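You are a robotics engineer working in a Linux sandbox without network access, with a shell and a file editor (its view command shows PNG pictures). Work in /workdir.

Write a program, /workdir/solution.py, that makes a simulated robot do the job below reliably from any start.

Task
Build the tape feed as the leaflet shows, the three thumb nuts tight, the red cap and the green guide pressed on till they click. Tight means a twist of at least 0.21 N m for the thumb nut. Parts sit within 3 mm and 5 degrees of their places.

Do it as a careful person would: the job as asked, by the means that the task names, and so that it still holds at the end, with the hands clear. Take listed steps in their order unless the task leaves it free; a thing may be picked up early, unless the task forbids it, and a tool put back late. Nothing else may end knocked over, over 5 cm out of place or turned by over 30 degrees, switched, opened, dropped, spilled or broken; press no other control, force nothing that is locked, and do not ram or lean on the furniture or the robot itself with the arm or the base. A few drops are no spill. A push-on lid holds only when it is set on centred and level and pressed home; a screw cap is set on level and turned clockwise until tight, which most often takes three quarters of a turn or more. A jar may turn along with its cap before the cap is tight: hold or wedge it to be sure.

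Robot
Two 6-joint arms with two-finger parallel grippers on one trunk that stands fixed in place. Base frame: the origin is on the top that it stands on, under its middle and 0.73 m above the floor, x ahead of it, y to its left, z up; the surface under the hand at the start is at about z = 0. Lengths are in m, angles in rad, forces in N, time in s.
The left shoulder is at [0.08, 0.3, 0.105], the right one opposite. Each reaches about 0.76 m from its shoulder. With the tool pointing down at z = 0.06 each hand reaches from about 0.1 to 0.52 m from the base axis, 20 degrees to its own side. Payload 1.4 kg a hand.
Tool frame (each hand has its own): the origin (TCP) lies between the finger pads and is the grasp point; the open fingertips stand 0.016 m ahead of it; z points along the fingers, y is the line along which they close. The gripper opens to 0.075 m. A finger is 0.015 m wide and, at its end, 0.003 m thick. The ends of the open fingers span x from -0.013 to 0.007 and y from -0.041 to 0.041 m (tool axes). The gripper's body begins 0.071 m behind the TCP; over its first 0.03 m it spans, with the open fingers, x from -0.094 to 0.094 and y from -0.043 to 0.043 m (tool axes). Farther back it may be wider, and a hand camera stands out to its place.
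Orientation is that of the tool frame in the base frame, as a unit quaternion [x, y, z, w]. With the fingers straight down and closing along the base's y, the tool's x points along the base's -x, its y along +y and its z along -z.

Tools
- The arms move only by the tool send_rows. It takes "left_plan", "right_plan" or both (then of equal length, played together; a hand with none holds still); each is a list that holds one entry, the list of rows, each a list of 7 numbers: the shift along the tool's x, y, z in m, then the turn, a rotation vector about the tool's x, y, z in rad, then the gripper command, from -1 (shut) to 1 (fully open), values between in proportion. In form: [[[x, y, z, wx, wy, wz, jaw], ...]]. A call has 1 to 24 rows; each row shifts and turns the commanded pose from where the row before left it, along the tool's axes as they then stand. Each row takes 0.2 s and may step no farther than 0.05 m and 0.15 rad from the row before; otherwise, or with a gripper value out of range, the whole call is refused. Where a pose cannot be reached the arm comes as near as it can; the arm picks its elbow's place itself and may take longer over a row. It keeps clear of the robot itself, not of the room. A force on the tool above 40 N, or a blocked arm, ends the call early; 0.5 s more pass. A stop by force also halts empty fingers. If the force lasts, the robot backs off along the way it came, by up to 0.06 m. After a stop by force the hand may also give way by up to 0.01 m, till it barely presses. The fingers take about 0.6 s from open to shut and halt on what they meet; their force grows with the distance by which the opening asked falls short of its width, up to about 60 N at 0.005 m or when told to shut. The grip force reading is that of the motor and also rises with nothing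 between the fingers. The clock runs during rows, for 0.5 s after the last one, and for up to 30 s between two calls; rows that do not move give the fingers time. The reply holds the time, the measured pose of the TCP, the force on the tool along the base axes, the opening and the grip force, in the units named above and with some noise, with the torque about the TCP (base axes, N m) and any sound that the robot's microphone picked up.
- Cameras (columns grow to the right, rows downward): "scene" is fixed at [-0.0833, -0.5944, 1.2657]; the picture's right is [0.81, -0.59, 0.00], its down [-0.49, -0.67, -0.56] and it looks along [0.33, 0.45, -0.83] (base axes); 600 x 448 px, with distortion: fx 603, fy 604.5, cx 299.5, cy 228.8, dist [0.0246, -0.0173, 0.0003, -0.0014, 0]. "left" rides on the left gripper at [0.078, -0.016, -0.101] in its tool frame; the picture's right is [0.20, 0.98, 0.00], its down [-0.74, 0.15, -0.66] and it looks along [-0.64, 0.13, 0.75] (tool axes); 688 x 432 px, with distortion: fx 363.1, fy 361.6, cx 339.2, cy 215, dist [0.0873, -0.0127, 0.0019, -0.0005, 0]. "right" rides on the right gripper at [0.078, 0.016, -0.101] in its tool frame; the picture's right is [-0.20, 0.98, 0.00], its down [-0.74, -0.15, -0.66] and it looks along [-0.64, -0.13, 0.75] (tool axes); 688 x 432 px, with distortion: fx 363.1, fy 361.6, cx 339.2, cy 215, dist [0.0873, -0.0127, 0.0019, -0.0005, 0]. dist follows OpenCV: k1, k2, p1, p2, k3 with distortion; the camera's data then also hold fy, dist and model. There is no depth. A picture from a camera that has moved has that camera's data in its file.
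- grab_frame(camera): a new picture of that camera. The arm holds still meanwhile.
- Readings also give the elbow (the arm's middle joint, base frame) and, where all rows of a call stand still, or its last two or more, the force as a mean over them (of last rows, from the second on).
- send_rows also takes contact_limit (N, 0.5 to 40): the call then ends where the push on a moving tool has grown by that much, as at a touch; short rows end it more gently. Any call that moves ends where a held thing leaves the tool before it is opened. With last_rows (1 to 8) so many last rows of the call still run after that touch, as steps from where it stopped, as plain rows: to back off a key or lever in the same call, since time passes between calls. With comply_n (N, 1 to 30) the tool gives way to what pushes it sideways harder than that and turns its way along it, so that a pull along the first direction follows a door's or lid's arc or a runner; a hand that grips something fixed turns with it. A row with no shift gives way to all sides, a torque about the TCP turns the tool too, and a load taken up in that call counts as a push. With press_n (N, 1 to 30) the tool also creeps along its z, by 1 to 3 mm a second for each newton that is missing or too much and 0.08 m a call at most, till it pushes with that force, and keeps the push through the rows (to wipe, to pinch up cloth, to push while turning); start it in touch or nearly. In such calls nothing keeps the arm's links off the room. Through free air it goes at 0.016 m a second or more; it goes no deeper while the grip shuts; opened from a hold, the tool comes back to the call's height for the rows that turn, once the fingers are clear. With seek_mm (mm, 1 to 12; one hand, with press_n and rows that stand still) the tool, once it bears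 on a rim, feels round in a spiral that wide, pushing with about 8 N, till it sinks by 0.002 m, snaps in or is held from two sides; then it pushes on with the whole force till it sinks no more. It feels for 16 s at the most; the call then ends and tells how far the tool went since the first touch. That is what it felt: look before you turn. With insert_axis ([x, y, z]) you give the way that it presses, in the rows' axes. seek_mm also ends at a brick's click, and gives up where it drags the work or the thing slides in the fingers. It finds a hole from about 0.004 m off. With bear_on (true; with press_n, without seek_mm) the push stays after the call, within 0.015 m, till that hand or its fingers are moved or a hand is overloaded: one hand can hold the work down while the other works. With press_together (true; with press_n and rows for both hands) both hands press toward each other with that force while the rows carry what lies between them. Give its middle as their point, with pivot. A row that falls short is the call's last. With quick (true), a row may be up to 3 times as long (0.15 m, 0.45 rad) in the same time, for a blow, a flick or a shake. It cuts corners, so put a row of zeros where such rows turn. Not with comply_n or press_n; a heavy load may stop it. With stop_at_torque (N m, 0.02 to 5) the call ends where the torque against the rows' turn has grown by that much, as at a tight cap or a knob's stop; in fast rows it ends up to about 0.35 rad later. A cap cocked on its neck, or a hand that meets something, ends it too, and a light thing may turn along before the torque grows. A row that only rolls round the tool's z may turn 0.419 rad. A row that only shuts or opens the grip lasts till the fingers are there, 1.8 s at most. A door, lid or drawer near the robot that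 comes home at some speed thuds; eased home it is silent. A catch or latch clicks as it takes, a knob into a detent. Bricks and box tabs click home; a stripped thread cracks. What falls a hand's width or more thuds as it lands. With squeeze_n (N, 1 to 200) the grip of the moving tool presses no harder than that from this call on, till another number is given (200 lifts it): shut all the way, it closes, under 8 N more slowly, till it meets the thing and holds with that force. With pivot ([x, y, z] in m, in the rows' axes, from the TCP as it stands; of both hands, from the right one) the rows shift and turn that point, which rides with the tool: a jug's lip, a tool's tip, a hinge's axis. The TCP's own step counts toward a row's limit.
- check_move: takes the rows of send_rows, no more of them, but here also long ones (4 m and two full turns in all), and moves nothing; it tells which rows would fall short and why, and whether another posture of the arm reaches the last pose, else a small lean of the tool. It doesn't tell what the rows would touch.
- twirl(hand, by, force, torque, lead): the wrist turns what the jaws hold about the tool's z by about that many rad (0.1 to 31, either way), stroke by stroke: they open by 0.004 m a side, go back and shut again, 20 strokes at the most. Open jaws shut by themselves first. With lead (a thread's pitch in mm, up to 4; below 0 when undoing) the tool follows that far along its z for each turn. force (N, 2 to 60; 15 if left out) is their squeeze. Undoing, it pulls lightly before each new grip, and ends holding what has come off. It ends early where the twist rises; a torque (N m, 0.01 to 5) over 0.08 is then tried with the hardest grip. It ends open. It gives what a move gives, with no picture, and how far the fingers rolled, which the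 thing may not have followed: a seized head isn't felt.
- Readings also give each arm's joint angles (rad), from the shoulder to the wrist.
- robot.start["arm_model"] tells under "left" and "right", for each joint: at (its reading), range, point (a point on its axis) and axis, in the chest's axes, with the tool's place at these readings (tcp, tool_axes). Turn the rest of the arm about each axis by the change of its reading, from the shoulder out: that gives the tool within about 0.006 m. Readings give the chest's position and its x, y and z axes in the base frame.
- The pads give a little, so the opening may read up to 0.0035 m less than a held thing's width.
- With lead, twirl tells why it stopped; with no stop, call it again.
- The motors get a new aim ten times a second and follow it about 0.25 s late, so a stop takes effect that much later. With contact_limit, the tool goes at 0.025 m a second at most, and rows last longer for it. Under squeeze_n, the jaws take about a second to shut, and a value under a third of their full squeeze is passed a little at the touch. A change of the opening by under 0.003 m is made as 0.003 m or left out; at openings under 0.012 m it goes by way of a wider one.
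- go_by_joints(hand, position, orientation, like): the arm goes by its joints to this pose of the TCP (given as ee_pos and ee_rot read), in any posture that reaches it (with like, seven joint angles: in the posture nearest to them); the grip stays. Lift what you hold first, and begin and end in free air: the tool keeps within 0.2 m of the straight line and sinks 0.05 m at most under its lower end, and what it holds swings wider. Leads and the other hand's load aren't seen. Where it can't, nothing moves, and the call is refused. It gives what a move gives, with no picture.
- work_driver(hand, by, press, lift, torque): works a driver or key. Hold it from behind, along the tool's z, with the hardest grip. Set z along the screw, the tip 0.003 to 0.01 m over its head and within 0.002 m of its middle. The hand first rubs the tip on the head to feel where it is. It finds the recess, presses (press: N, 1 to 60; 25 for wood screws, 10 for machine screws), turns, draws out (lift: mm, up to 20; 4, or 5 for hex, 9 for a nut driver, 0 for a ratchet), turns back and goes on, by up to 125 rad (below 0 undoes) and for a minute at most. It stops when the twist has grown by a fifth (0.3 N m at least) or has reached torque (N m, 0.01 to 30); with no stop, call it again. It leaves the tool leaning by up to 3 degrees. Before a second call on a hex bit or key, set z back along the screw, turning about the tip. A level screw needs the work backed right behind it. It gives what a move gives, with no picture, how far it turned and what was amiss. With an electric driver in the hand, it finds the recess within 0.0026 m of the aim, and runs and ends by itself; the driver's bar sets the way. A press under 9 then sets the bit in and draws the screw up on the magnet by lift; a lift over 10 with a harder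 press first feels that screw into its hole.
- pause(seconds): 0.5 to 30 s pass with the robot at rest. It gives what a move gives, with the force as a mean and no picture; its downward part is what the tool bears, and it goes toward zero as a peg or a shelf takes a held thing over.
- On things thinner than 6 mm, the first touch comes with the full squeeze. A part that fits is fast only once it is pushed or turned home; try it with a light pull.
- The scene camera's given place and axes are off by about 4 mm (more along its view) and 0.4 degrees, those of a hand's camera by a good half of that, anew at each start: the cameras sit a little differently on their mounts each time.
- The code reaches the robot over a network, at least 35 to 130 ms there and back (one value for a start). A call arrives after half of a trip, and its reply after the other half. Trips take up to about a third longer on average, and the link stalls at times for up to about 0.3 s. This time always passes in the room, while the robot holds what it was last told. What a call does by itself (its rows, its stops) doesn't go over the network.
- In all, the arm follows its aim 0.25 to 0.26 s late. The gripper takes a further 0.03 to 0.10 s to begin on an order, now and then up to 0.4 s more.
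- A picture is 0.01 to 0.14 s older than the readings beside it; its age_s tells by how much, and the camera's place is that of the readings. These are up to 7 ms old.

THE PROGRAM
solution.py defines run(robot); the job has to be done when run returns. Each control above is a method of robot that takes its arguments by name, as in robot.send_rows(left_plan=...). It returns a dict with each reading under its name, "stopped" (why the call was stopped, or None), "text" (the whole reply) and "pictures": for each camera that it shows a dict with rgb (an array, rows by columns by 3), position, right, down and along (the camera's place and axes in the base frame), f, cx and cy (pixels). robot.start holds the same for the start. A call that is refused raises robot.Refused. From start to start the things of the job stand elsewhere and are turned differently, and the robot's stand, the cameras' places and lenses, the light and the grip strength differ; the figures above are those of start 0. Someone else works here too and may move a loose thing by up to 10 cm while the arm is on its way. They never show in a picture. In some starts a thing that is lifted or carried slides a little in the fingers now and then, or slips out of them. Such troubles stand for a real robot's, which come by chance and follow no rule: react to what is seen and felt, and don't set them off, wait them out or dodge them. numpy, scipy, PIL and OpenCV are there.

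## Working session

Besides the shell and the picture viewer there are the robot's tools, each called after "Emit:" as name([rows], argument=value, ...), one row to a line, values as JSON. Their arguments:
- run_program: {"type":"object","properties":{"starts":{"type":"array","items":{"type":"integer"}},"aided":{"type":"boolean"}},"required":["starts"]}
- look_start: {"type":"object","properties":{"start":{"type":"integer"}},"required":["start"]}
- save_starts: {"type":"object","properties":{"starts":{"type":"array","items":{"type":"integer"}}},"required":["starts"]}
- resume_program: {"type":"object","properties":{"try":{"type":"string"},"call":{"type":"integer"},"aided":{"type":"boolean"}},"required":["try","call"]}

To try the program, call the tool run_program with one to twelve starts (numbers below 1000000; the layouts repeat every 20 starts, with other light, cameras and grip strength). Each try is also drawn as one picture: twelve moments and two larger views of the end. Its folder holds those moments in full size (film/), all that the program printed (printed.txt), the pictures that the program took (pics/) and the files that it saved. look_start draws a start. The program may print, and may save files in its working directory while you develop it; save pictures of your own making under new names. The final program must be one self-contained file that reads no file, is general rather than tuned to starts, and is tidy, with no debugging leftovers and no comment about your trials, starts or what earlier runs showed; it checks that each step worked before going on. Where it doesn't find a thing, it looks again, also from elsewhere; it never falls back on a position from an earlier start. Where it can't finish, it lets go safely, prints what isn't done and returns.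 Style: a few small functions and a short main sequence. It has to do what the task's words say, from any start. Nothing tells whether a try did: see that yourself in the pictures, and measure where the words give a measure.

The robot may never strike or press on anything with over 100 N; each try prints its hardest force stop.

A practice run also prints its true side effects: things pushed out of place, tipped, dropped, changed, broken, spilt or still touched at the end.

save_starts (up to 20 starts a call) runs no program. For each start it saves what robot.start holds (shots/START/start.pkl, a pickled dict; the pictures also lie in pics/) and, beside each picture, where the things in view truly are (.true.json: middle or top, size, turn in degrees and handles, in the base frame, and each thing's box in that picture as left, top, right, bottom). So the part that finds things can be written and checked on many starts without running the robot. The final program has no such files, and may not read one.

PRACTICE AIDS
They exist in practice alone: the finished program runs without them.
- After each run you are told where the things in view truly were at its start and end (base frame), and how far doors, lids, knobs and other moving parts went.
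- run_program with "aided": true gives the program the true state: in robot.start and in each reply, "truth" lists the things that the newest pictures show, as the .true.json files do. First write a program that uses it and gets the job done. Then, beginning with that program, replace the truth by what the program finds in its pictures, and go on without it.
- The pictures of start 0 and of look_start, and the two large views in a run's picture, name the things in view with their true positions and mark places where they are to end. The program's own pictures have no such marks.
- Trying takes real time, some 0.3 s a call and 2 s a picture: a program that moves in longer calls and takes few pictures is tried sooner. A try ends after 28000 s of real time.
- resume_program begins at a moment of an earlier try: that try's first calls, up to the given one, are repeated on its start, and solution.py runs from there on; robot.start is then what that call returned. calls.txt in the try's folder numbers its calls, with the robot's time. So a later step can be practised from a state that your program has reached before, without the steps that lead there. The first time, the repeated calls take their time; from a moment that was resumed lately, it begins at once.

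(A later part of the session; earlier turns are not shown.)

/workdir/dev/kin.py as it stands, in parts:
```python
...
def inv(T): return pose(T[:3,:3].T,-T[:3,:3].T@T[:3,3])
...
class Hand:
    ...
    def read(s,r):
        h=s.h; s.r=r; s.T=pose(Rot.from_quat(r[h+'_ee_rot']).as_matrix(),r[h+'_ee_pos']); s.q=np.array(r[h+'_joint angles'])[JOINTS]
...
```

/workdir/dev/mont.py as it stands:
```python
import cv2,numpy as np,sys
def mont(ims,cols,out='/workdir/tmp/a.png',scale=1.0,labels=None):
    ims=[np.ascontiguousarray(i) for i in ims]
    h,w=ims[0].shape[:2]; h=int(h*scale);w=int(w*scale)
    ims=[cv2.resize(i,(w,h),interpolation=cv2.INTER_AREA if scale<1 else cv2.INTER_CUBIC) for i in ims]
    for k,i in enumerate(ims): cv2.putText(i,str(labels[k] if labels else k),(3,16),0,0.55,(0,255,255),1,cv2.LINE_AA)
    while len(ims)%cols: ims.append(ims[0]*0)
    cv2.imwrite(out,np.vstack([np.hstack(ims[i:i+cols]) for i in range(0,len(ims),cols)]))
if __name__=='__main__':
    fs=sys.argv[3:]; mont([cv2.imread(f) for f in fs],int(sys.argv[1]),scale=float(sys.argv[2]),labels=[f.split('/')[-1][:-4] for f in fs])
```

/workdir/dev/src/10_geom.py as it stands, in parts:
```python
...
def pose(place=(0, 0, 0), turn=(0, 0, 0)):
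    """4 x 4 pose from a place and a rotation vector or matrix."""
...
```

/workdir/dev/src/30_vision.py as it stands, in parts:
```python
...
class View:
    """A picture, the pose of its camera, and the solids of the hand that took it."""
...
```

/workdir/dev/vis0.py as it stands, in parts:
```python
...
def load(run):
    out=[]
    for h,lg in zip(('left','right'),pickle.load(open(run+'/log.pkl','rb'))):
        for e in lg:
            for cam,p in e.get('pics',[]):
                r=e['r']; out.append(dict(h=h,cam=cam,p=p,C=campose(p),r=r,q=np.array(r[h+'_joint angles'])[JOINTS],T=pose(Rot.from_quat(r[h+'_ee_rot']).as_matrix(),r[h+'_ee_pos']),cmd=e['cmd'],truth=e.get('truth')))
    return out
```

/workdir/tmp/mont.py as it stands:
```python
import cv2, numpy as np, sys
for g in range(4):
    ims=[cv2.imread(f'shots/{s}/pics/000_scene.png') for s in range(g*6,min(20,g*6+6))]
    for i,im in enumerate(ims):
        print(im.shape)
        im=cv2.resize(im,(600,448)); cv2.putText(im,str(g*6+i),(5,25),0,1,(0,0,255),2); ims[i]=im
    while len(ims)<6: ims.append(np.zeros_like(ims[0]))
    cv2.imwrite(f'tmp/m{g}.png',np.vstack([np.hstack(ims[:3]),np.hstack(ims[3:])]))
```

View /workdir/start0/pics/000_scene.png

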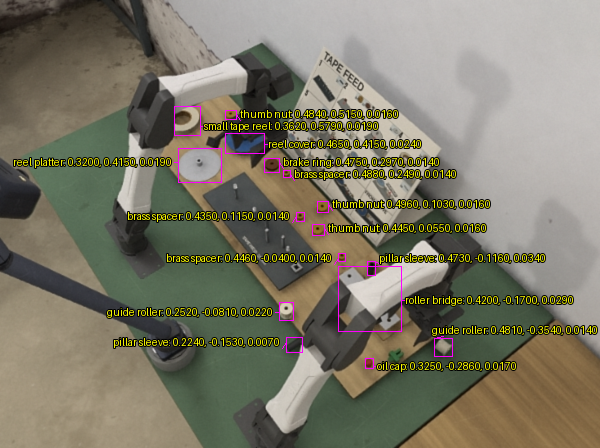

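```bash
cd /workdir; cat dev/fingers.py; cat dev/ba.py; ls runs/006_start0 runs/006_start0/pics | head -80; cat shots/0/pics/000_scene.true.json | head -c 2500
```

```text
import pickle,sys
for f in('00_head','10_geom','30_vision'): exec(open(f'src/{f}.py').read())
import kin; from mont import mont
from scipy.optimize import least_squares
from vis0 import load
def mount0(st,h):
    k=kin.Kin(st,h); return inv(k.T0)@View(st['pictures'][h]).read
groups=[]
for s in range(20):
    st=pickle.load(open(f'../shots/{s}/start.pkl','rb'))
    for h in('left','right'):
        pics=[(st['pictures'][h],0.075)]
        if s==0:
            pics+=[(v['p'],v['r'][h+'_width']) for v in load('../runs/006_start0') if v['h']==h==v['cam']]+[(v['p'],0.075) for v in load('../runs/004_start0')[::4] if v['h']==h]
        groups.append(dict(h=h,M=mount0(st,h),views=[(View(p),w) for p,w in pics],d=np.zeros(6)))
print(np.std([twist(groups[0]['M'],g['M']) for g in groups[::2]],0)*1000, groups[0]['M'].round(4),groups[1]['M'].round(4))
# rows: z, back x, front x, inner y, outer y
P=np.array([[16,-5,3,0,2.5],[12,-9,6.5,0,3.3],[-15,-33,8.5,0.5,10],[-52,-72,10,2,26]],float)
def finger(P,w):
    out=[]
    for sg in(1,-1):
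        S=[Solid([(x,sg*y,z) for z,x0,x1,y0,y1 in P[i:i+2] for x in(x0,x1) for y in(y0,y1)]) for i in range(len(P)-1)]
        out+=placed(joined(*S),pose((0,sg*w/2,0)))
    return out
def lines(P,w):
    X=[];Tn=[];t=np.linspace(.06,.94,12)[:,None]
    for sg in(1,-1):
        for i in range(len(P)-1):
            for cx,cy in((1,3),(2,4)):
                a,b=[np.array([p[cx],sg*(p[cy]+w*500),p[0]])*MM for p in P[i:i+2]]; tt=t[::3] if i==0 else t
                X.append(a+tt*(b-a));Tn.append(np.tile((b-a)/len(tt),(len(tt),1)))
    return np.vstack(X),np.vstack(Tn)
def show(g,k,col=(255,0,255)):
    v,w=g['views'][k]; v.camera=step(g['d'])@g['M']; im=cv2.resize((255*(v.rgb/255)**.6).astype(np.uint8)[...,::-1],None,fx=2,fy=2)
    for u in v.project(lines(P,w)[0]): cv2.circle(im,tuple(int(16*((a+.5)*2-.5)) for a in u),20,col,-1,cv2.LINE_AA,4)
    return im[230:,150:1200]
P0=P.copy(); sP=np.full(P.shape,4.0); sP[0,0]=.01; sP[:2,3]=.05; sP[2:,3]=1;sP[1:,0]=3
sm=np.array([2,2,2,5,5,5])*1e-3
for R in eval(sys.argv[1]):
    n=P.size;N=n+6*len(groups);H=np.zeros((N,N));b=np.zeros(N);rs=[]
    for gi,g in enumerate(groups):
        for v,w in g['views']:
            v.camera=step(g['d'])@g['M']; X,Tn=lines(P,w); ok=v.sees(X)&(v.project(X)[:,1]<345); nm,ln,off,con=v.edges(X,Tn,R); u=v.project(X); J=np.zeros((len(X),n+6))
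            for j in range(n): Q=P.copy();Q.flat[j]+=.01;J[:,j]=((v.project(lines(Q,w)[0])-u)*nm).sum(1)/.01
            for j in range(6): v.camera=step(g['d']+np.eye(6)[j]*1e-5)@g['M']; J[:,n+j]=((v.project(X)-u)*nm).sum(1)/1e-5
            wt=ok*np.clip(con/.3-.15,0,1)/(1+(off/(.4*R))**2)**2; ix=np.r_[:n,n+6*gi:n+6*gi+6]; H[np.ix_(ix,ix)]+=J.T@(J*wt[:,None]);b[ix]+=J.T@(wt*off); rs.append(off[ok&(con>.15)])
    Pr=np.r_[1/sP.ravel()**2,np.tile(1/sm**2,len(groups))]; x=np.r_[(P-P0).ravel(),np.concatenate([g['d'] for g in groups])]
    dx=np.linalg.solve(H+np.diag(Pr),b-Pr*x); P=P+dx[:n].reshape(P.shape)
    for gi,g in enumerate(groups): g['d']=g['d']+dx[n+6*gi:n+6*gi+6]
print(np.median(np.abs(np.concatenate(rs))));print(P.round(2))
D=np.array([g['d'] for g in groups])*1000; np.set_printoptions(precision=2,suppress=True); print(D[::2].mean(0),D[1::2].mean(0),D.std(0),D[:2])
mont([show(groups[0],0),show(groups[0],4),show(groups[1],2),show(groups[9],0)],2,scale=.8)
from fit0 import *
from mont import mont
import json
V=load('../runs/004_start0'); V2=load('../runs/006_start0'); V+=[V2[i] for i in (13,14,15,16,23,24,25,26,27,28,29,30,31,32,33,34,35)]
for h in('left','right'):
    S=np.array([v['p']['rgb'] for v in V if v['h']==h]).astype(float).mean(3); m=(np.percentile(S,92,axis=0)<(85 if h=='left' else 120)).astype(np.uint8)
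    m=cv2.dilate(cv2.morphologyEx(m,cv2.MORPH_OPEN,np.ones((3,3))),np.ones((9,9)))>0
    W=688; poly={'left':[(0,330),(35,285),(185,178),(232,138),(244,146),(242,180),(190,392),(328,402),(346,362),(405,362),(418,200),(432,174),(446,180),(472,228),(575,335),(622,432),(0,432)],'right':[(688,335),(640,285),(490,182),(444,138),(430,146),(434,180),(488,412),(338,416),(314,376),(260,378),(250,200),(238,174),(222,180),(190,232),(85,332),(25,432),(688,432)]}[h]
    m=cv2.dilate(cv2.fillPoly(np.zeros((432,688),np.uint8),[np.array(poly)],1),np.ones((5,5)))>0
    for v in V:
        if v['h']==h: v['mask']=m
for v in V: v['f']=feat(v['p']['rgb']); v['d']=np.zeros(6)
G=dict(px0=270,px1=400,py0=-22,py1=320,pz=19,bx0=250,bx1=525,by0=-325,by1=615,sx=335,sy=-7,sh=11,sz=29,si=5.5,
 x0=335,y0=255,z0=80,x1=335,y1=168,z1=77,x2=345,y2=135,z2=65,x3=325,y3=99,z3=75,x4=345,y4=60,z4=65,x5=335,y5=28,z5=77,rp=4,rt=2.6,ch=1.5,th=9,
 n0x=445,n0y=55,n1x=496,n1y=103,nr=14.5,nh=4,nz=23,s0x=446,s0y=-40,s1x=435,s1y=115,s2x=488,s2y=249,sr=9,shl=4.5,spz=19.5,rx=475,ry=297,rr=19,rh=4.5,rz=19,
 ptx=320,pty=415,ptr=58,ptz=12,pthr=8,pthh=4.5,pthz=28,cx=465,cy=415,cr=52,cz0=21,cz1=24,chr=12,chh=4.5,chz=38,tx=362,ty=579,tr=50,th_=25,tz=28,
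 gx0=398,gx1=442,gy0=-254,gy1=-86,gz=33,h0=-100,h1=-132,h2=-170,h3=-208,h4=-240,ha=430,hb=410,hc=420,hr=4.5,hr2=4.5,
 o0x=252,o0y=-81,o1x=363,o1y=-145,orr=15,oi=12,of=3,oh=4.5,oz=35,vx=473,vy=-116,vr=8,vh=4.5,vz=53,kx=325,ky=-286,kr=8,kt=6,kz=25,kc=3,
 tx0=380,tx1=520,ty0=-266,ty1=-74)
def model(g):
    g={k:x/1000 for k,x in g.items()}; S={}
    S['plate']=box(g['px0'],g['px1'],g['py0'],g['py1'],.009,g['pz']); S['board']=box(g['bx0'],g['bx1'],g['by0'],g['by1'],0,.009)
    S['sock']=box(g['sx']-g['sh'],g['sx']+g['sh'],g['sy']-g['sh'],g['sy']+g['sh'],g['pz'],g['sz'])
    S['socki']=box(g['sx']-g['si'],g['sx']+g['si'],g['sy']-g['si'],g['sy']+g['si'],g['sz'],g['sz']+1e-5)
    for i in range(6):
        at=(g[f'x{i}'],g[f'y{i}']);z=g[f'z{i}']
        S[f'tip{i}']=cyl(g['rp'],z-g['ch'],z,r1=g['rt'],at=at)
        if i in(0,1,5): S[f'thr{i}']=cyl(g['rp'],z-g['th'],z-g['ch'],at=at)
    for i in range(2): S[f'nut{i}']=cyl(g['nr'],.009+.004,g['nz'],g['nh'],at=(g[f'n{i}x'],g[f'n{i}y']))
    for i in range(3): S[f'sp{i}']=cyl(g['sr'],.009,g['spz'],g['shl'],at=(g[f's{i}x'],g[f's{i}y']))
    S['ring']=cyl(g['rr'],.009,g['rz'],g['rh'],at=(g['rx'],g['ry']))
    at=(g['ptx'],g['pty']); S['pt']=cyl(g['ptr'],.009,g['ptz'],at=at); S['pth']=cyl(g['pthr'],g['ptz'],g['pthz'],g['pthh'],at=at)
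    at=(g['cx'],g['cy']); S['c']=cyl(g['cr'],g['cz0'],g['cz1'],at=at); S['chub']=cyl(g['chr'],g['cz1'],g['chz'],g['chh'],at=at)
    S['reel']=cyl(g['tr'],.009,g['tz'],g['th_'],at=(g['tx'],g['ty']))
    S['bridge']=box(g['gx0'],g['gx1'],g['gy0'],g['gy1'],.025,g['gz'])
    for i,x in enumerate(('hc','ha','hb','ha','hc')): S[f'bh{i}']=cyl(1e-4,g['gz']-1e-4,g['gz'],g['hr' if x=='hc' else 'hr2'],at=(g[x],g[f'h{i}']))
    for i in range(2):
        at=(g[f'o{i}x'],g[f'o{i}y']); S[f'ro{i}a']=cyl(g['orr'],.009,.009+g['of'],at=at); S[f'ro{i}b']=cyl(g['oi'],.009+g['of'],g['oz']-g['of'],at=at); S[f'ro{i}c']=cyl(g['orr'],g['oz']-g['of'],g['oz'],g['oh'],at=at)
    S['sleeve']=cyl(g['vr'],.015,g['vz'],g['vh'],at=(g['vx'],g['vy']))
    at=(g['kx'],g['ky']); S['cap']=cyl(g['kr'],.009,g['kz']-g['kc'],at=at); S['capt']=cyl(g['kr'],g['kz']-g['kc'],g['kz'],r1=g['kt'],at=at)
    return S
def cam(v,d=None):
    d=v['d'] if d is None else d
    return v['T']@pose(rot(d[3:]),d[:3])@inv(v['T'])@v['C']
def pts(S,c,names=None):
    return [(k,)+edges(s,c,24,60 if k in('plate','board') else 8) for k,s in S.items() if names is None or k in names]
def observe(v,S,PL,R,names=None):
    C=cam(v);c=C[:3,3]; out={}
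    for k,X,Tn,K in pts(S,c,names):
        ok=(K==0)|(K==2)
        if k in('sock','socki'): ok=(K>=0)&(X[:,2]>S['sock'][6]-1e-4)
        if k.startswith('tip'): ok=(K>=0)&((X[:,2]>S[k][4]-1e-5)&(K==0)|(X[:,2]<S[k][3]+1e-5)&((K==0)|(k[3] in '234')))
        if k.startswith('thr'): ok=(K==0)&(X[:,2]<S[k][4]-1e-5)
        if k.startswith('bh'): ok=K==2
        if k.endswith('b') and k.startswith('ro'): ok&=np.abs(Tn[:,2])>.5
        if k in('cap','capt'): ok&=np.abs(X[:,2]-S['cap'][4])>1e-5
        if k in('pth','chub'): ok&=X[:,2]>S[k][3]+1e-4
        ok&=np.linalg.norm(X-c,axis=1)<(.45 if k in('plate','board') else .33)
        u=proj(v['p'],C,X); ok&=(u[:,0]>0)&(u[:,0]<688)&(u[:,1]>0)&(u[:,1]<432)
        if not ok.any(): continue
        for kk,P in PL.items(): ok[ok]&=~hidden(X[ok],c,P)
        if not ok.any(): continue
        m,n,st=measure(v,C,X[ok],Tn[ok],R); idx=np.flatnonzero(ok); good=st>0.25
        if good.any(): out[k]=(idx[good],m[good],n[good],np.minimum(st[good],1)*(0.4 if k.startswith('nut') else 1))
    return out
def resid(v,S,obs,d=None):
    C=cam(v,d); c0=cam(v)[:3,3]; r=[]
    for k,(idx,m,n,w) in obs.items():
        X=edges(S[k],c0,24,60 if k in('plate','board') else 8)[0][idx]; r.append(((proj(v['p'],C,X)-m)*n).sum(1))
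    return np.concatenate(r) if r else np.zeros(0)
if __name__=='__main__':
    import os,sys
    keys=list(G); G0=dict(G)
    if os.path.exists('ba.pkl'):
        g,ds=pickle.load(open('ba.pkl','rb')); G.update({k:x for k,x in g.items() if k in G})
        for v,d in zip(V,ds): v['d']=d
    sig=np.array([0.3 if k in('n0x','n0y','n1x','n1y','s0x','s0y','s1x','s1y','s2x','s2y','rx','ry','ptx','pty','cx','cy','tx','ty','o0x','o0y','o1x','o1y','vx','vy','kx','ky','by0','by1') else 8 for k in keys])
    for R,sc,geo in eval(sys.argv[1]):
        S=model(G); PL={k:planes(s) for k,s in S.items() if k[:2] not in('bh',) and k!='socki'}
        n=len(keys);H=np.zeros((n+6*len(V),)*2);b=np.zeros(len(H)); allr=[]
        dS=[model({**G,k:G[k]+.01}) for k in keys]
        for i,v in enumerate(V):
            obs=observe(v,S,PL,R,None if geo else ('plate','board','bridge','pt','c','reel')); r=resid(v,S,obs); w=np.concatenate([o[3] for o in obs.values()])/(1+(r/sc)**2)/.7**2; J=np.zeros((len(r),n+6))
            for j in range(6): J[:,n+j]=(resid(v,S,obs,v['d']+np.eye(6)[j]*1e-5)-r)/1e-5
            st=0
            for k,o in obs.items():
                sl=slice(st,st+len(o[0])); st+=len(o[0])
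                if geo:
                  for j in range(n):
                    if dS[j][k]!=S[k]: J[sl,j]=(resid(v,dS[j],{k:o})-r[sl])/.01
            ix=np.r_[:n,n+6*i:n+6*i+6]; H[np.ix_(ix,ix)]+=J.T@(J*w[:,None]); b[ix]+=J.T@(w*r); allr.append(r)
        P=np.r_[1/sig**2,np.tile(1/np.array([.003]*3+[.02]*3)**2,len(V))]; x=np.r_[[G[k]-G0[k] for k in keys],np.concatenate([v['d'] for v in V])]
        dx=-np.linalg.solve(H+np.diag(P),b+P*x)
        if geo:
            for j,k in enumerate(keys): G[k]+=dx[j]
        for i,v in enumerate(V): v['d']=v['d']+dx[n+6*i:n+6*i+6]
        print(R,np.median(np.abs(np.concatenate(allr))),flush=True)
    pickle.dump((G,[v['d'] for v in V]),open('ba.pkl','wb'))
    print(' '.join(f'{k}={x:.1f}' for k,x in G.items()))
    S=model(G); ims=[]
    for i in (3,7,14,30,50,40):
        v=V[i];obs=observe(v,S,PL,R); ims.append(draw(v,cam(v),np.vstack([edges(S[k],cam(v)[:3,3],24,60 if k in('plate','board') else 8)[0][o[0]] for k,o in obs.items()]),1.3))
    mont(ims,2)
runs/006_start0:
calls.txt
film
film.png
log.pkl
pics
printed.txt
solution.py

runs/006_start0/pics:
000_left.json
000_left.png
000_right.json
000_right.png
000_scene.json
000_scene.png
003_left.json
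003_left.png
005_left.json
005_left.png
008_left.json
008_left.png
010_left.json
010_left.png
012_left.json
012_left.png
017_right.json
017_right.png
019_right.json
019_right.png
022_right.json
022_right.png
024_right.json
024_right.png
026_right.json
026_right.png
033_right.json
033_right.png
035_right.json
035_right.png
038_right.json
038_right.png
040_right.json
040_right.png
043_right.json
043_right.png
045_right.json
045_right.png
048_right.json
048_right.png
050_right.json
050_right.png
055_right.json
055_right.png
058_right.json
058_right.png
060_right.json
060_right.png
063_right.json
063_right.png
065_right.json
065_right.png
068_right.json
068_right.png
070_right.json
070_right.png
073_right.json
073_right.png
075_right.json
075_right.png
078_right.json
078_right.png
080_right.json
080_right.png
083_right.json
083_right.png
085_right.json
085_right.png
088_left.json
088_left.png
{"time_s": 0.0, "things": [{"name": "brake ring", "centre": [0.475, 0.297, 0.014], "size": [0.038, 0.038, 0.01], "yaw": -73.0, "tilt": 0, "foot_top_z": [0.009, 0.019], "box": [264, 158, 279, 172]}, {"name": "reel platter", "centre": [0.32, 0.415, 0.019], "size": [0.116, 0.116, 0.019], "yaw": -90.0, "tilt": 0, "foot_top_z": [0.009, 0.028], "box": [178, 148, 221, 182]}, {"name": "small tape reel", "centre": [0.362, 0.579, 0.019], "size": [0.1, 0.1, 0.019], "yaw": -178.0, "tilt": 0, "foot_top_z": [0.009, 0.028], "box": [174, 106, 200, 135]}, {"name": "reel cover", "centre": [0.465, 0.415, 0.024], "size": [0.104, 0.104, 0.029], "yaw": -90.0, "tilt": 0, "foot_top_z": [0.009, 0.038], "box": [225, 133, 264, 153]}, {"name": "brass spacer", "centre": [0.446, -0.04, 0.014], "size": [0.018, 0.018, 0.01], "yaw": 127.0, "tilt": 0, "foot_top_z": [0.009, 0.02], "box": [338, 253, 345, 261]}, {"name": "guide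 roller", "centre": [0.481, -0.354, 0.014], "size": [0.03, 0.029, 0.026], "yaw": -169.0, "tilt": 90, "foot_top_z": [-0.004, 0.033], "box": [434, 338, 452, 356]}, {"name": "brass spacer", "centre": [0.488, 0.249, 0.014], "size": [0.018, 0.018, 0.01], "yaw": -165.0, "tilt": 0, "foot_top_z": [0.009, 0.02], "box": [283, 170, 290, 177]}, {"name": "brass spacer", "centre": [0.435, 0.115, 0.014], "size": [0.018, 0.018, 0.01], "yaw": 95.0, "tilt": 0, "foot_top_z": [0.009, 0.02], "box": [296, 212, 304, 221]}, {"name": "guide roller", "centre": [0.252, -0.081, 0.022], "size": [0.03, 0.029, 0.026], "yaw": -139.0, "tilt": 0, "foot_top_z": [0.009, 0.035], "box": [279, 302, 293, 320]}, {"name": "pillar sleeve", "centre": [0.224, -0.153, 0.007], "size": [0.016, 0.016, 0.038], "yaw": -90.0, "tilt": 90, "foot_top_z": [-0.003, 0.018], "box": [286, 337, 302, 352]}, {"name": "pillar sleeve", "centre": [0.473, -0.116, 0.034], "size": [0.016, 0.016, 0.038], "yaw": -153.0, "tilt": 0, "foot_top_z": [0.015, 0.053], "box": [367, 261, 375, 275]}, {"name": "roller bridge", "centre": [0.42, -0.17, 0.029], "size": [0.168, 0.044, 0.008], "yaw": -90.0, "tilt": 0, "foot_top_z": [0.025, 0.033], "box": [338, 266, 401, 331]}, {"name": "thumb nut", "centre": [0.445, 0.055, 0.016], "size": [0.029, 0.029, 0.014], "yaw": 163.0, "tilt": 0, "foot_top_z": [0.009, 0.023], "box": [312, 224, 324, 235]}, {"name": "thumb nut", "centre": [0.496, 0.103, 0.016], "size": [0.029, 0.029, 0.014], "yaw": 152.0, "tilt": 0, "foot_top_z": [0.009, 0.023], "box": [317, 201, 328, 212]}, {"name": "thumb nut", "centre": [0.484, 0.51
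```

```bash
cd /workdir; python3 dev/mont.py 2 1.0 runs/006_start0/pics/000_left.png runs/006_start0/pics/000_right.png runs/006_start0/pics/058_right.png runs/006_start0/pics/070_right.png runs/006_start0/pics/080_right.png runs/006_start0/pics/088_left.png; python3 - <<'E'
import json,glob
for s in range(20):
    d=json.load(open(f'shots/{s}/pics/000_scene.true.json'))
    print(s,len(d['things']),[ (t['name'],t['centre'],t['size'],t['yaw']) for t in d['things'] if t['name'] not in ('brake ring','reel platter','small tape reel','reel cover','brass spacer','guide roller','pillar sleeve','roller bridge','thumb nut','oil cap')] if s<2 else '')
E
```

```text
0 16 []
1 16 [('rubber roller', [0.31, -0.082, 0.022], [0.03, 0.029, 0.026], -19.0)]
2 16 
3 16 
4 16 
5 16 
6 16 
7 16 
8 16 
9 16 
10 16 
11 16 
12 16 
13 16 
14 16 
15 16 
16 16 
17 16 
18 16 
19 16 
```

View /workdir/tmp/a.png

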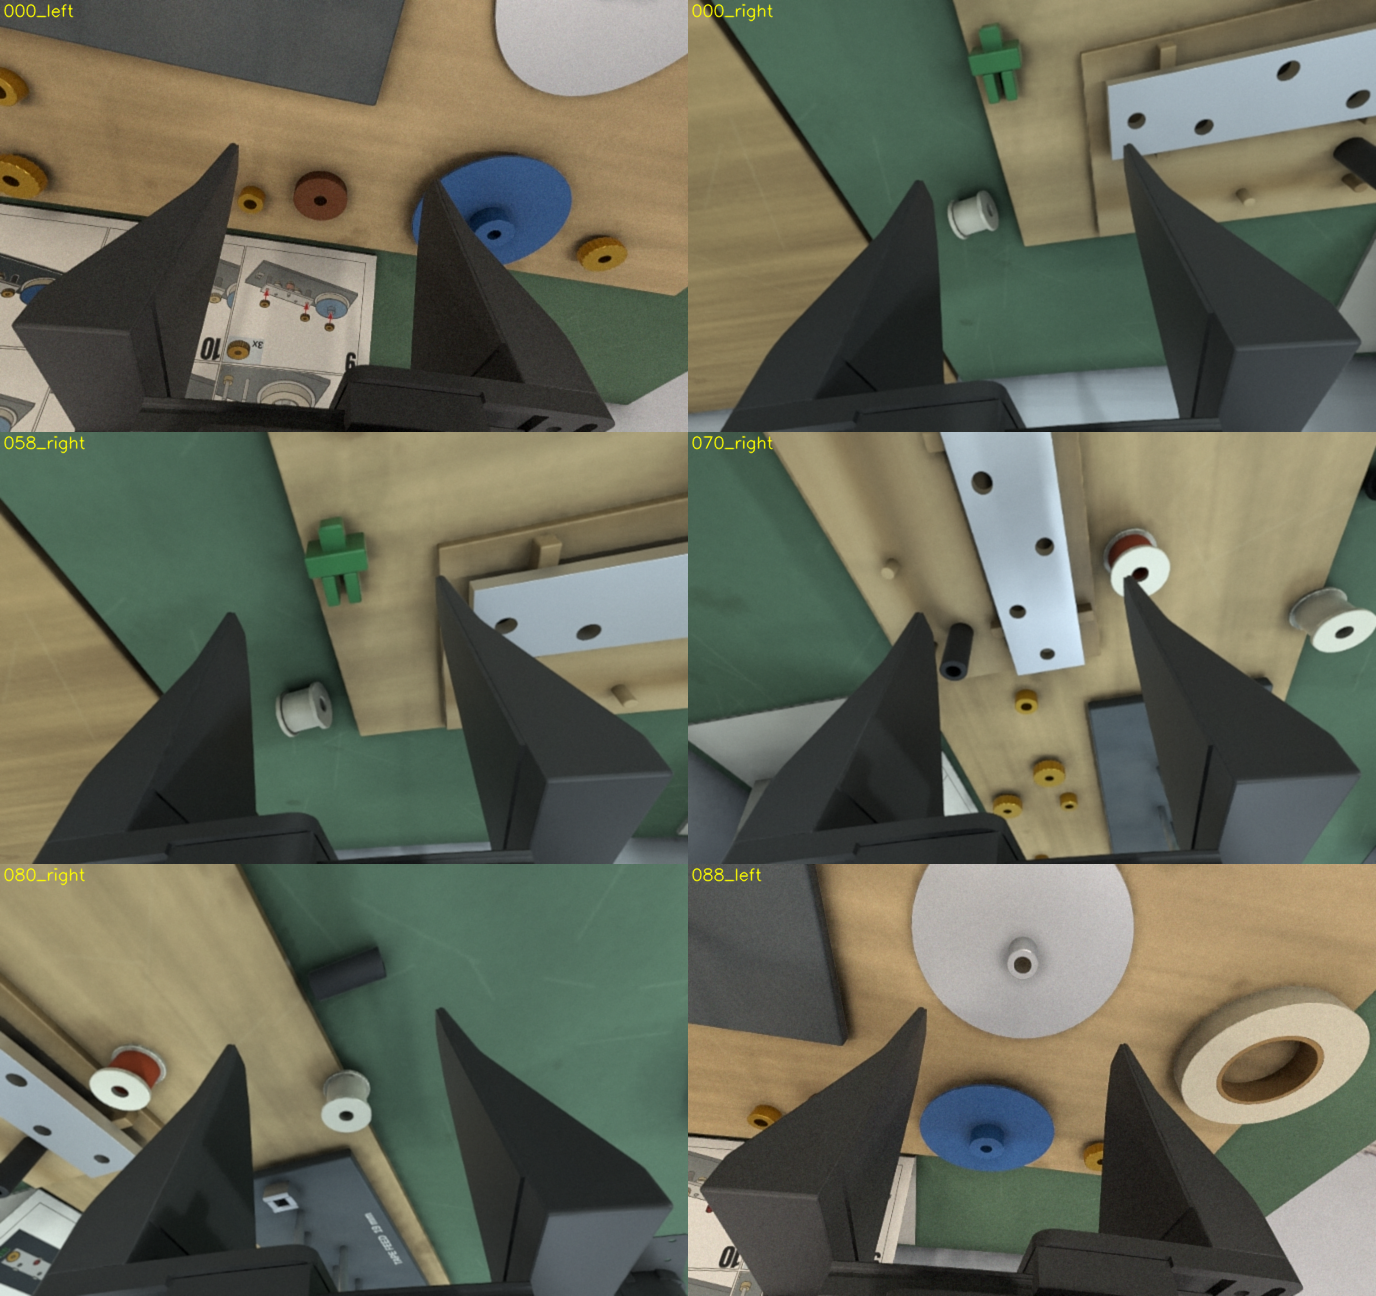

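```bash
cd /workdir; python3 - <<'E'
import pickle,numpy as np
for f in('00_head','10_geom','30_vision'): exec(open(f'dev/src/{f}.py').read())
np.set_printoptions(precision=4,suppress=True,linewidth=200)
for s in (0,3):
    st=pickle.load(open(f'shots/{s}/start.pkl','rb'))
    print(list(st.keys()))
    for k,v in st['arm_model']['left'].items(): print(k,v)
for s in range(8):
    st=pickle.load(open(f'shots/{s}/start.pkl','rb'))
    for h in ('left','right'):
        T=pose(st[h+'_ee_pos'],Rotation.from_quat(st[h+'_ee_rot']).as_matrix())
        M=inv(T)@View(st['pictures'][h]).read
        print(s,h,M[:3,3]*1000,M[:3,2],np.array(st['arm_model'][h]['tcp'])+st['chest position']-T[:3,3],st['pictures'][h]['f'],st['chest position'])
E
cat runs/005_start0/printed.txt | head -40; cat dev/e2.py
```

```text
['stopped', 'text', 't', 'left_ee_pos', 'left_ee_rot', 'left_wrist_force', 'left_torque', 'left_width', 'left_grip_force', 'left_joint angles', 'left_elbow', 'right_ee_pos', 'right_ee_rot', 'right_wrist_force', 'right_torque', 'right_width', 'right_grip_force', 'right_joint angles', 'right_elbow', 'chest position', 'chest axes', 'pictures', 'arm_model']
at [0.00838, 0.44174, 0.0, 1.32662, 1.39399, 1.56504, 0.00855]
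range [[-2.58309, 3.01942], [-1.53589, 2.05949], [0.0, 0.0], [0.03491, 3.05433], [-1.53589, 1.53589], [0.03491, 3.10669], [-2.05949, 2.05949]]
point [[0.06, 0.3, -0.0409], [0.08, 0.2998, 0.0], [0.08, 0.2998, 0.0], [0.1929, 0.2989, 0.2387], [0.4449, 0.2967, 0.2495], [0.4828, 0.2964, 0.1747], [0.4426, 0.2966, 0.1402]]
axis [[0.0, 0.0, -1.0], [0.0085, 1.0, 0.0], [0.0, 0.0, 0.0], [0.0085, 1.0, 0.0], [0.0085, 1.0, 0.0], [0.9998, -0.0085, -0.0206], [0.0207, 0.0056, 0.9998]]
slides [False, False, False, False, False, False, False]
tcp [0.3959, 0.2958, 0.0101]
tool_axes [[-0.9998, -0.0001, 0.0207], [-0.0003, 1.0, -0.0056], [-0.0207, -0.0056, -0.9998]]
['stopped', 'text', 't', 'left_ee_pos', 'left_ee_rot', 'left_wrist_force', 'left_torque', 'left_width', 'left_grip_force', 'left_joint angles', 'left_elbow', 'right_ee_pos', 'right_ee_rot', 'right_wrist_force', 'right_torque', 'right_width', 'right_grip_force', 'right_joint angles', 'right_elbow', 'chest position', 'chest axes', 'pictures', 'arm_model']
at [0.0089, 0.44244, 0.0, 1.32872, 1.3844, 1.56591, 0.0096]
range [[-2.58309, 3.01942], [-1.53589, 2.05949], [0.0, 0.0], [0.03491, 3.05433], [-1.53589, 1.53589], [0.03491, 3.10669], [-2.05949, 2.05949]]
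point [[0.06, 0.3, -0.0409], [0.08, 0.2998, 0.0], [0.08, 0.2998, 0.0], [0.193, 0.2988, 0.2386], [0.4451, 0.2965, 0.2486], [0.4835, 0.2962, 0.1741], [0.4435, 0.2964, 0.1393]]
axis [[0.0, 0.0, -1.0], [0.0089, 1.0, 0.0], [0.0, 0.0, 0.0], [0.0089, 1.0, 0.0], [0.0089, 1.0, 0.0], [0.9999, -0.0089, -0.014], [0.0141, 0.0047, 0.9999]]
slides [False, False, False, False, False, False, False]
tcp [0.3977, 0.2957, 0.009]
tool_axes [[-0.9999, -0.0007, 0.0141], [-0.0008, 1.0, -0.0047], [-0.0141, -0.0047, -0.9999]]
0 left [  79.0351  -16.7096 -100.6874] [-0.6439  0.1346  0.7532] [-0.0002 -0.0001  0.0001] 363.1 [-0.0001, -0.0001, 0.1051]
0 right [  78.8824   17.1523 -100.8158] [-0.6432 -0.1318  0.7543] [ 0.     -0.0002  0.0001] 363.1 [-0.0001, -0.0001, 0.1051]
1 left [  77.623   -16.8051 -100.5528] [-0.6419  0.1319  0.7553] [-0.0002  0.0002  0.0002] 363.1 [-0.0002, 0.0001, 0.1053]
1 right [  79.5515   15.2097 -100.3169] [-0.6433 -0.1351  0.7536] [-0.0001  0.0001  0.0002] 363.1 [-0.0002, 0.0001, 0.1053]
2 left [  77.4553  -15.7589 -100.8505] [-0.6431  0.1347  0.7539] [0.0001 0.0001 0.    ] 363.1 [0.0001, -0.0001, 0.105]
2 right [  77.7574   14.7115 -100.7267] [-0.6428 -0.1325  0.7545] [ 0.0002 -0.0002  0.    ] 363.1 [0.0001, -0.0001, 0.105]
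3 left [  78.8197  -15.7084 -100.814 ] [-0.644   0.1352  0.753 ] [ 0.0001  0.     -0.0001] 363.1 [0.0002, 0.0, 0.105]
3 right [  77.0852   17.0592 -100.5327] [-0.6449 -0.1338  0.7524] [ 0.0003  0.     -0.0001] 363.1 [0.0002, 0.0, 0.105]
4 left [  78.4312  -17.0125 -100.7188] [-0.6429  0.134   0.7541] [ 0.0002  0.     -0.0001] 363.1 [-0.0001, -0.0, 0.1049]
4 right [  79.197    16.5652 -100.6389] [-0.6421 -0.1324  0.7551] [-0.0001  0.0001 -0.0002] 363.1 [-0.0001, -0.0, 0.1049]
5 left [  78.9181  -15.8103 -100.6818] [-0.6433  0.1339  0.7538] [ 0.0002 -0.0001  0.0002] 363.1 [0.0002, -0.0001, 0.1051]
5 right [  77.1417   17.4104 -100.7753] [-0.6434 -0.1332  0.7539] [ 0.0004 -0.0002  0.    ] 363.1 [0.0002, -0.0001, 0.1051]
6 left [  78.139   -17.2098 -100.6525] [-0.642   0.1326  0.7551] [ 0.0001 -0.0001  0.    ] 363.1 [-0.0, -0.0001, 0.105]
6 right [  79.6609   16.4114 -100.6064] [-0.6432 -0.1348  0.7537] [0.     0.     0.0001] 363.1 [-0.0, -0.0001, 0.105]
7 left [  78.7839  -15.6529 -100.7723] [-0.6447  0.132   0.7529] [ 0.     -0.0004  0.0001] 363.1 [0.0, -0.0002, 0.1051]
7 right [  76.8934   17.6166 -100.654 ] [-0.645  -0.1339  0.7524] [0. 0. 0.] 363.1 [0.0, -0.0002, 0.1051]
0.06 0.0601
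0.044 0.0439
0.03 0.0299
0.016 0.0158
0.0 0.0
0.06 0.0601
0.044 0.0439
0.03 0.0299
0.016 0.0158
0.0 0.0
Traceback (most recent call last):
  File "solution.py", line 71, in run
    L.go(tool((0.33,0.0,0.12),D(yaw))); L.jaw=w/0.0375-1; L.path([L.cmd],4); L.pic('right')
    ~~~~^^^^^^^^^^^^^^^^^^^^^^^^^^^^^^
  File "solution.py", line 45, in go
    s.read(s.robot.go_by_joints(hand=s.h,position=list(T[:3,3]),orientation=list(Rot.from_matrix(T[:3,:3]).as_quat()))); s.cmd=T.copy(); s.rec('go')
           ~~~~~~~~~~~~~~~~~~~~^^^^^^^^^^^^^^^^^^^^^^^^^^^^^^^^^^^^^^^^^^^^^^^^^^^^^^^^^^^^^^^^^^^^^^^^^^^^^^^^^^^^^^^
Refused: it found no way there; nothing moved
def run(robot):
    D=np.radians
    L=Hand(robot,'left');R=Hand(robot,'right')
    # fingers at several openings
    for H,sg in((L,1),(R,-1)):
        H.go(tool((0.36,0.42*sg,0.12),0.3*sg))
        for w in (0.06,0.044,0.03,0.016,0.0):
            H.jaw=w/0.0375-1; H.path([H.cmd],4); H.pic(); print(w,H.r[H.h+'_width'])
        H.jaw=1; H.path([H.cmd],3)
    # left gripper seen by right camera
    R.go(tool((0.28,-0.19,0.13),D(80),D(45)))
    R.path([R.cmd],1)
    for yaw,w in ((-100,0.075),(-50,0.075),(-5,0.075),(40,0.075),(70,0.075),(70,0.02),(-5,0.02),(-100,0.02)):
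        L.jaw=w/0.0375-1; L.path([tool((0.31,0.04,0.13),D(yaw))],4); L.pic('right')
    L.jaw=1
    L.go(tool((0.3,0.3,0.15)))
    R.go(tool((0.3,-0.3,0.15)))
    # close looks at parts
    for H,tg,yaws in ((R,(0.38,-0.309,0.018),(-80,0,80)),(R,(0.325,-0.286,0.017),(0,)),(R,(0.42,-0.17,0.03),(-70,0,90)),(R,(0.363,-0.145,0.022),(-30,)),(R,(0.252,-0.081,0.022),(30,)),(R,(0.224,-0.153,0.007),(0,80)),(R,(0.481,-0.354,0.014),(0,-80)),
                      (L,(0.32,0.415,0.02),(0,80)),(L,(0.362,0.579,0.02),(40,)),(L,(0.465,0.415,0.02),(10,)),(L,(0.475,0.297,0.014),(0,)),(L,(0.44,0.09,0.016),(-30,)),(L,(0.335,-0.005,0.025),(-45,45))):
        for yaw in yaws:
            T=tool(np.array(tg)+[0,0,0.045 if H is R and tg[1]<-0.25 else 0.08],D(yaw),0)
            if H.k.ik(T) is None: print('no',tg,yaw);continue
            H.path([pose(H.cmd[:3,:3],[*H.cmd[:2,3],0.13]),pose(T[:3,:3],[*T[:2,3],0.13]),T],1); H.pic()
        if H is R and tg[0]==0.481: H.path([pose(H.cmd[:3,:3],[*H.cmd[:2,3],0.13])])
    pickle.dump((L.log,R.log),open('log.pkl','wb'))
```

```bash
cd /workdir; df -h . | tail -1; python3 - <<'E'
import pickle,numpy as np
print({(tuple(np.round(st['chest position'],3)),str(np.round(st['chest axes'],3).tolist())) for st in (pickle.load(open(f'shots/{s}/start.pkl','rb')) for s in range(20))})
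st=pickle.load(open(f'shots/0/start.pkl','rb')); print({k:v for k,v in st['pictures']['left'].items() if k!='rgb'})
L=pickle.load(open('runs/006_start0/log.pkl','rb'))
print(L[0][1]['r']['text']); print(L[0][0]['r']['text'])
E
cat runs/006_start0/calls.txt | head -5; cat runs/006_start0/pics/003_left.json
```

```text
/dev/vda        252G  1.6G   80G   2% /
{((np.float64(-0.0), np.float64(-0.0), np.float64(0.105)), '[[1.0, 0.0, 0.0], [0.0, 1.0, 0.0], [0.0, 0.0, 1.0]]')}
{'position': array([0.3192, 0.2797, 0.2176]), 'right': array([-0.2042,  0.979 , -0.001 ]), 'down': array([0.7516, 0.1575, 0.6405]), 'along': array([ 0.6271,  0.1301, -0.768 ]), 'f': 363.1, 'cx': 339.2, 'cy': 215.0, 'fy': 361.6, 'dist': array([ 0.0873, -0.0127,  0.0019, -0.0005,  0.    ]), 'model': 'radial', 'age_s': 0.032}
t: 2.8
left_ee_pos: [0.3603, 0.4208, 0.1175]
left_ee_rot: [-0.152, 0.988, 0.001, -0.003]
left_wrist_force: [1.3, 0.7, -0.5]
left_mean force: [2.16, 0.7, 0.74]
left_torque: [0.01, -0.01, 0.0]
left_width: 0.0601
left_grip_force: 0.1
left_joint angles: [-0.372, 0.375, 0.0, 1.407, 1.363, 1.574, -0.066]
left_elbow: [0.169, 0.3421, 0.3508]
right_ee_pos: [0.3978, -0.2966, 0.1206]
right_ee_rot: [0.0, 1.0, 0.002, -0.013]
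right_wrist_force: [0.3, 0.2, -0.5]
right_mean force: [-0.09, 0.3, -0.06]
right_torque: [0.0, 0.03, -0.01]
right_width: 0.0749
right_grip_force: 0.1
right_joint angles: [0.007, 0.457, 0.0, 1.283, 1.426, 1.567, 0.007]
right_elbow: [0.197, -0.299, 0.342]
left joints allow a turn about the tool's z of: [2.094, -2.094]
chest position: [-0.0001, -0.0001, 0.1051]
chest axes: [[1.0, 0.0, 0.0], [0.0, 1.0, 0.0], [0.0, 0.0, 1.0]]
t: 1.0
left_ee_pos: [0.3624, 0.4207, 0.1175]
left_ee_rot: [-0.15, 0.989, 0.0, -0.004]
left_wrist_force: [0.4, -0.7, -0.1]
left_torque: [0.0, -0.04, 0.02]
left_width: 0.0749
left_grip_force: 0.1
left_joint angles: [-0.37, 0.384, 0.0, 1.396, 1.367, 1.574, -0.068]
left_elbow: [0.171, 0.343, 0.35]
right_ee_pos: [0.3978, -0.2961, 0.1206]
right_ee_rot: [0.0, 1.0, 0.002, -0.013]
right_wrist_force: [-1.2, 0.6, -0.1]
right_torque: [0.02, 0.01, -0.01]
right_width: 0.0749
right_grip_force: 0.0
right_joint angles: [0.009, 0.457, 0.0, 1.283, 1.426, 1.567, 0.007]
right_elbow: [0.197, -0.299, 0.342]
chest position: [-0.0001, -0.0001, 0.1051]
chest axes: [[1.0, 0.0, 0.0], [0.0, 1.0, 0.0], [0.0, 0.0, 1.0]]
1 1.0 s go_by_joints
2 2.8 s send_rows
3 2.8 s grab_frame
4 4.6 s send_rows
5 4.6 s grab_frame
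{"position": [0.291, 0.3811, 0.2188], "right": [-0.4887, 0.8724, 0.0047], "down": [0.6622, 0.3675, 0.653], "along": [0.5679, 0.3223, -0.7573], "f": 363.1, "cx": 339.2, "cy": 215.0, "fy": 361.6, "dist": [0.0873, -0.0127, 0.0019, -0.0005, 0], "model": "radial", "age_s": 0.031}
```

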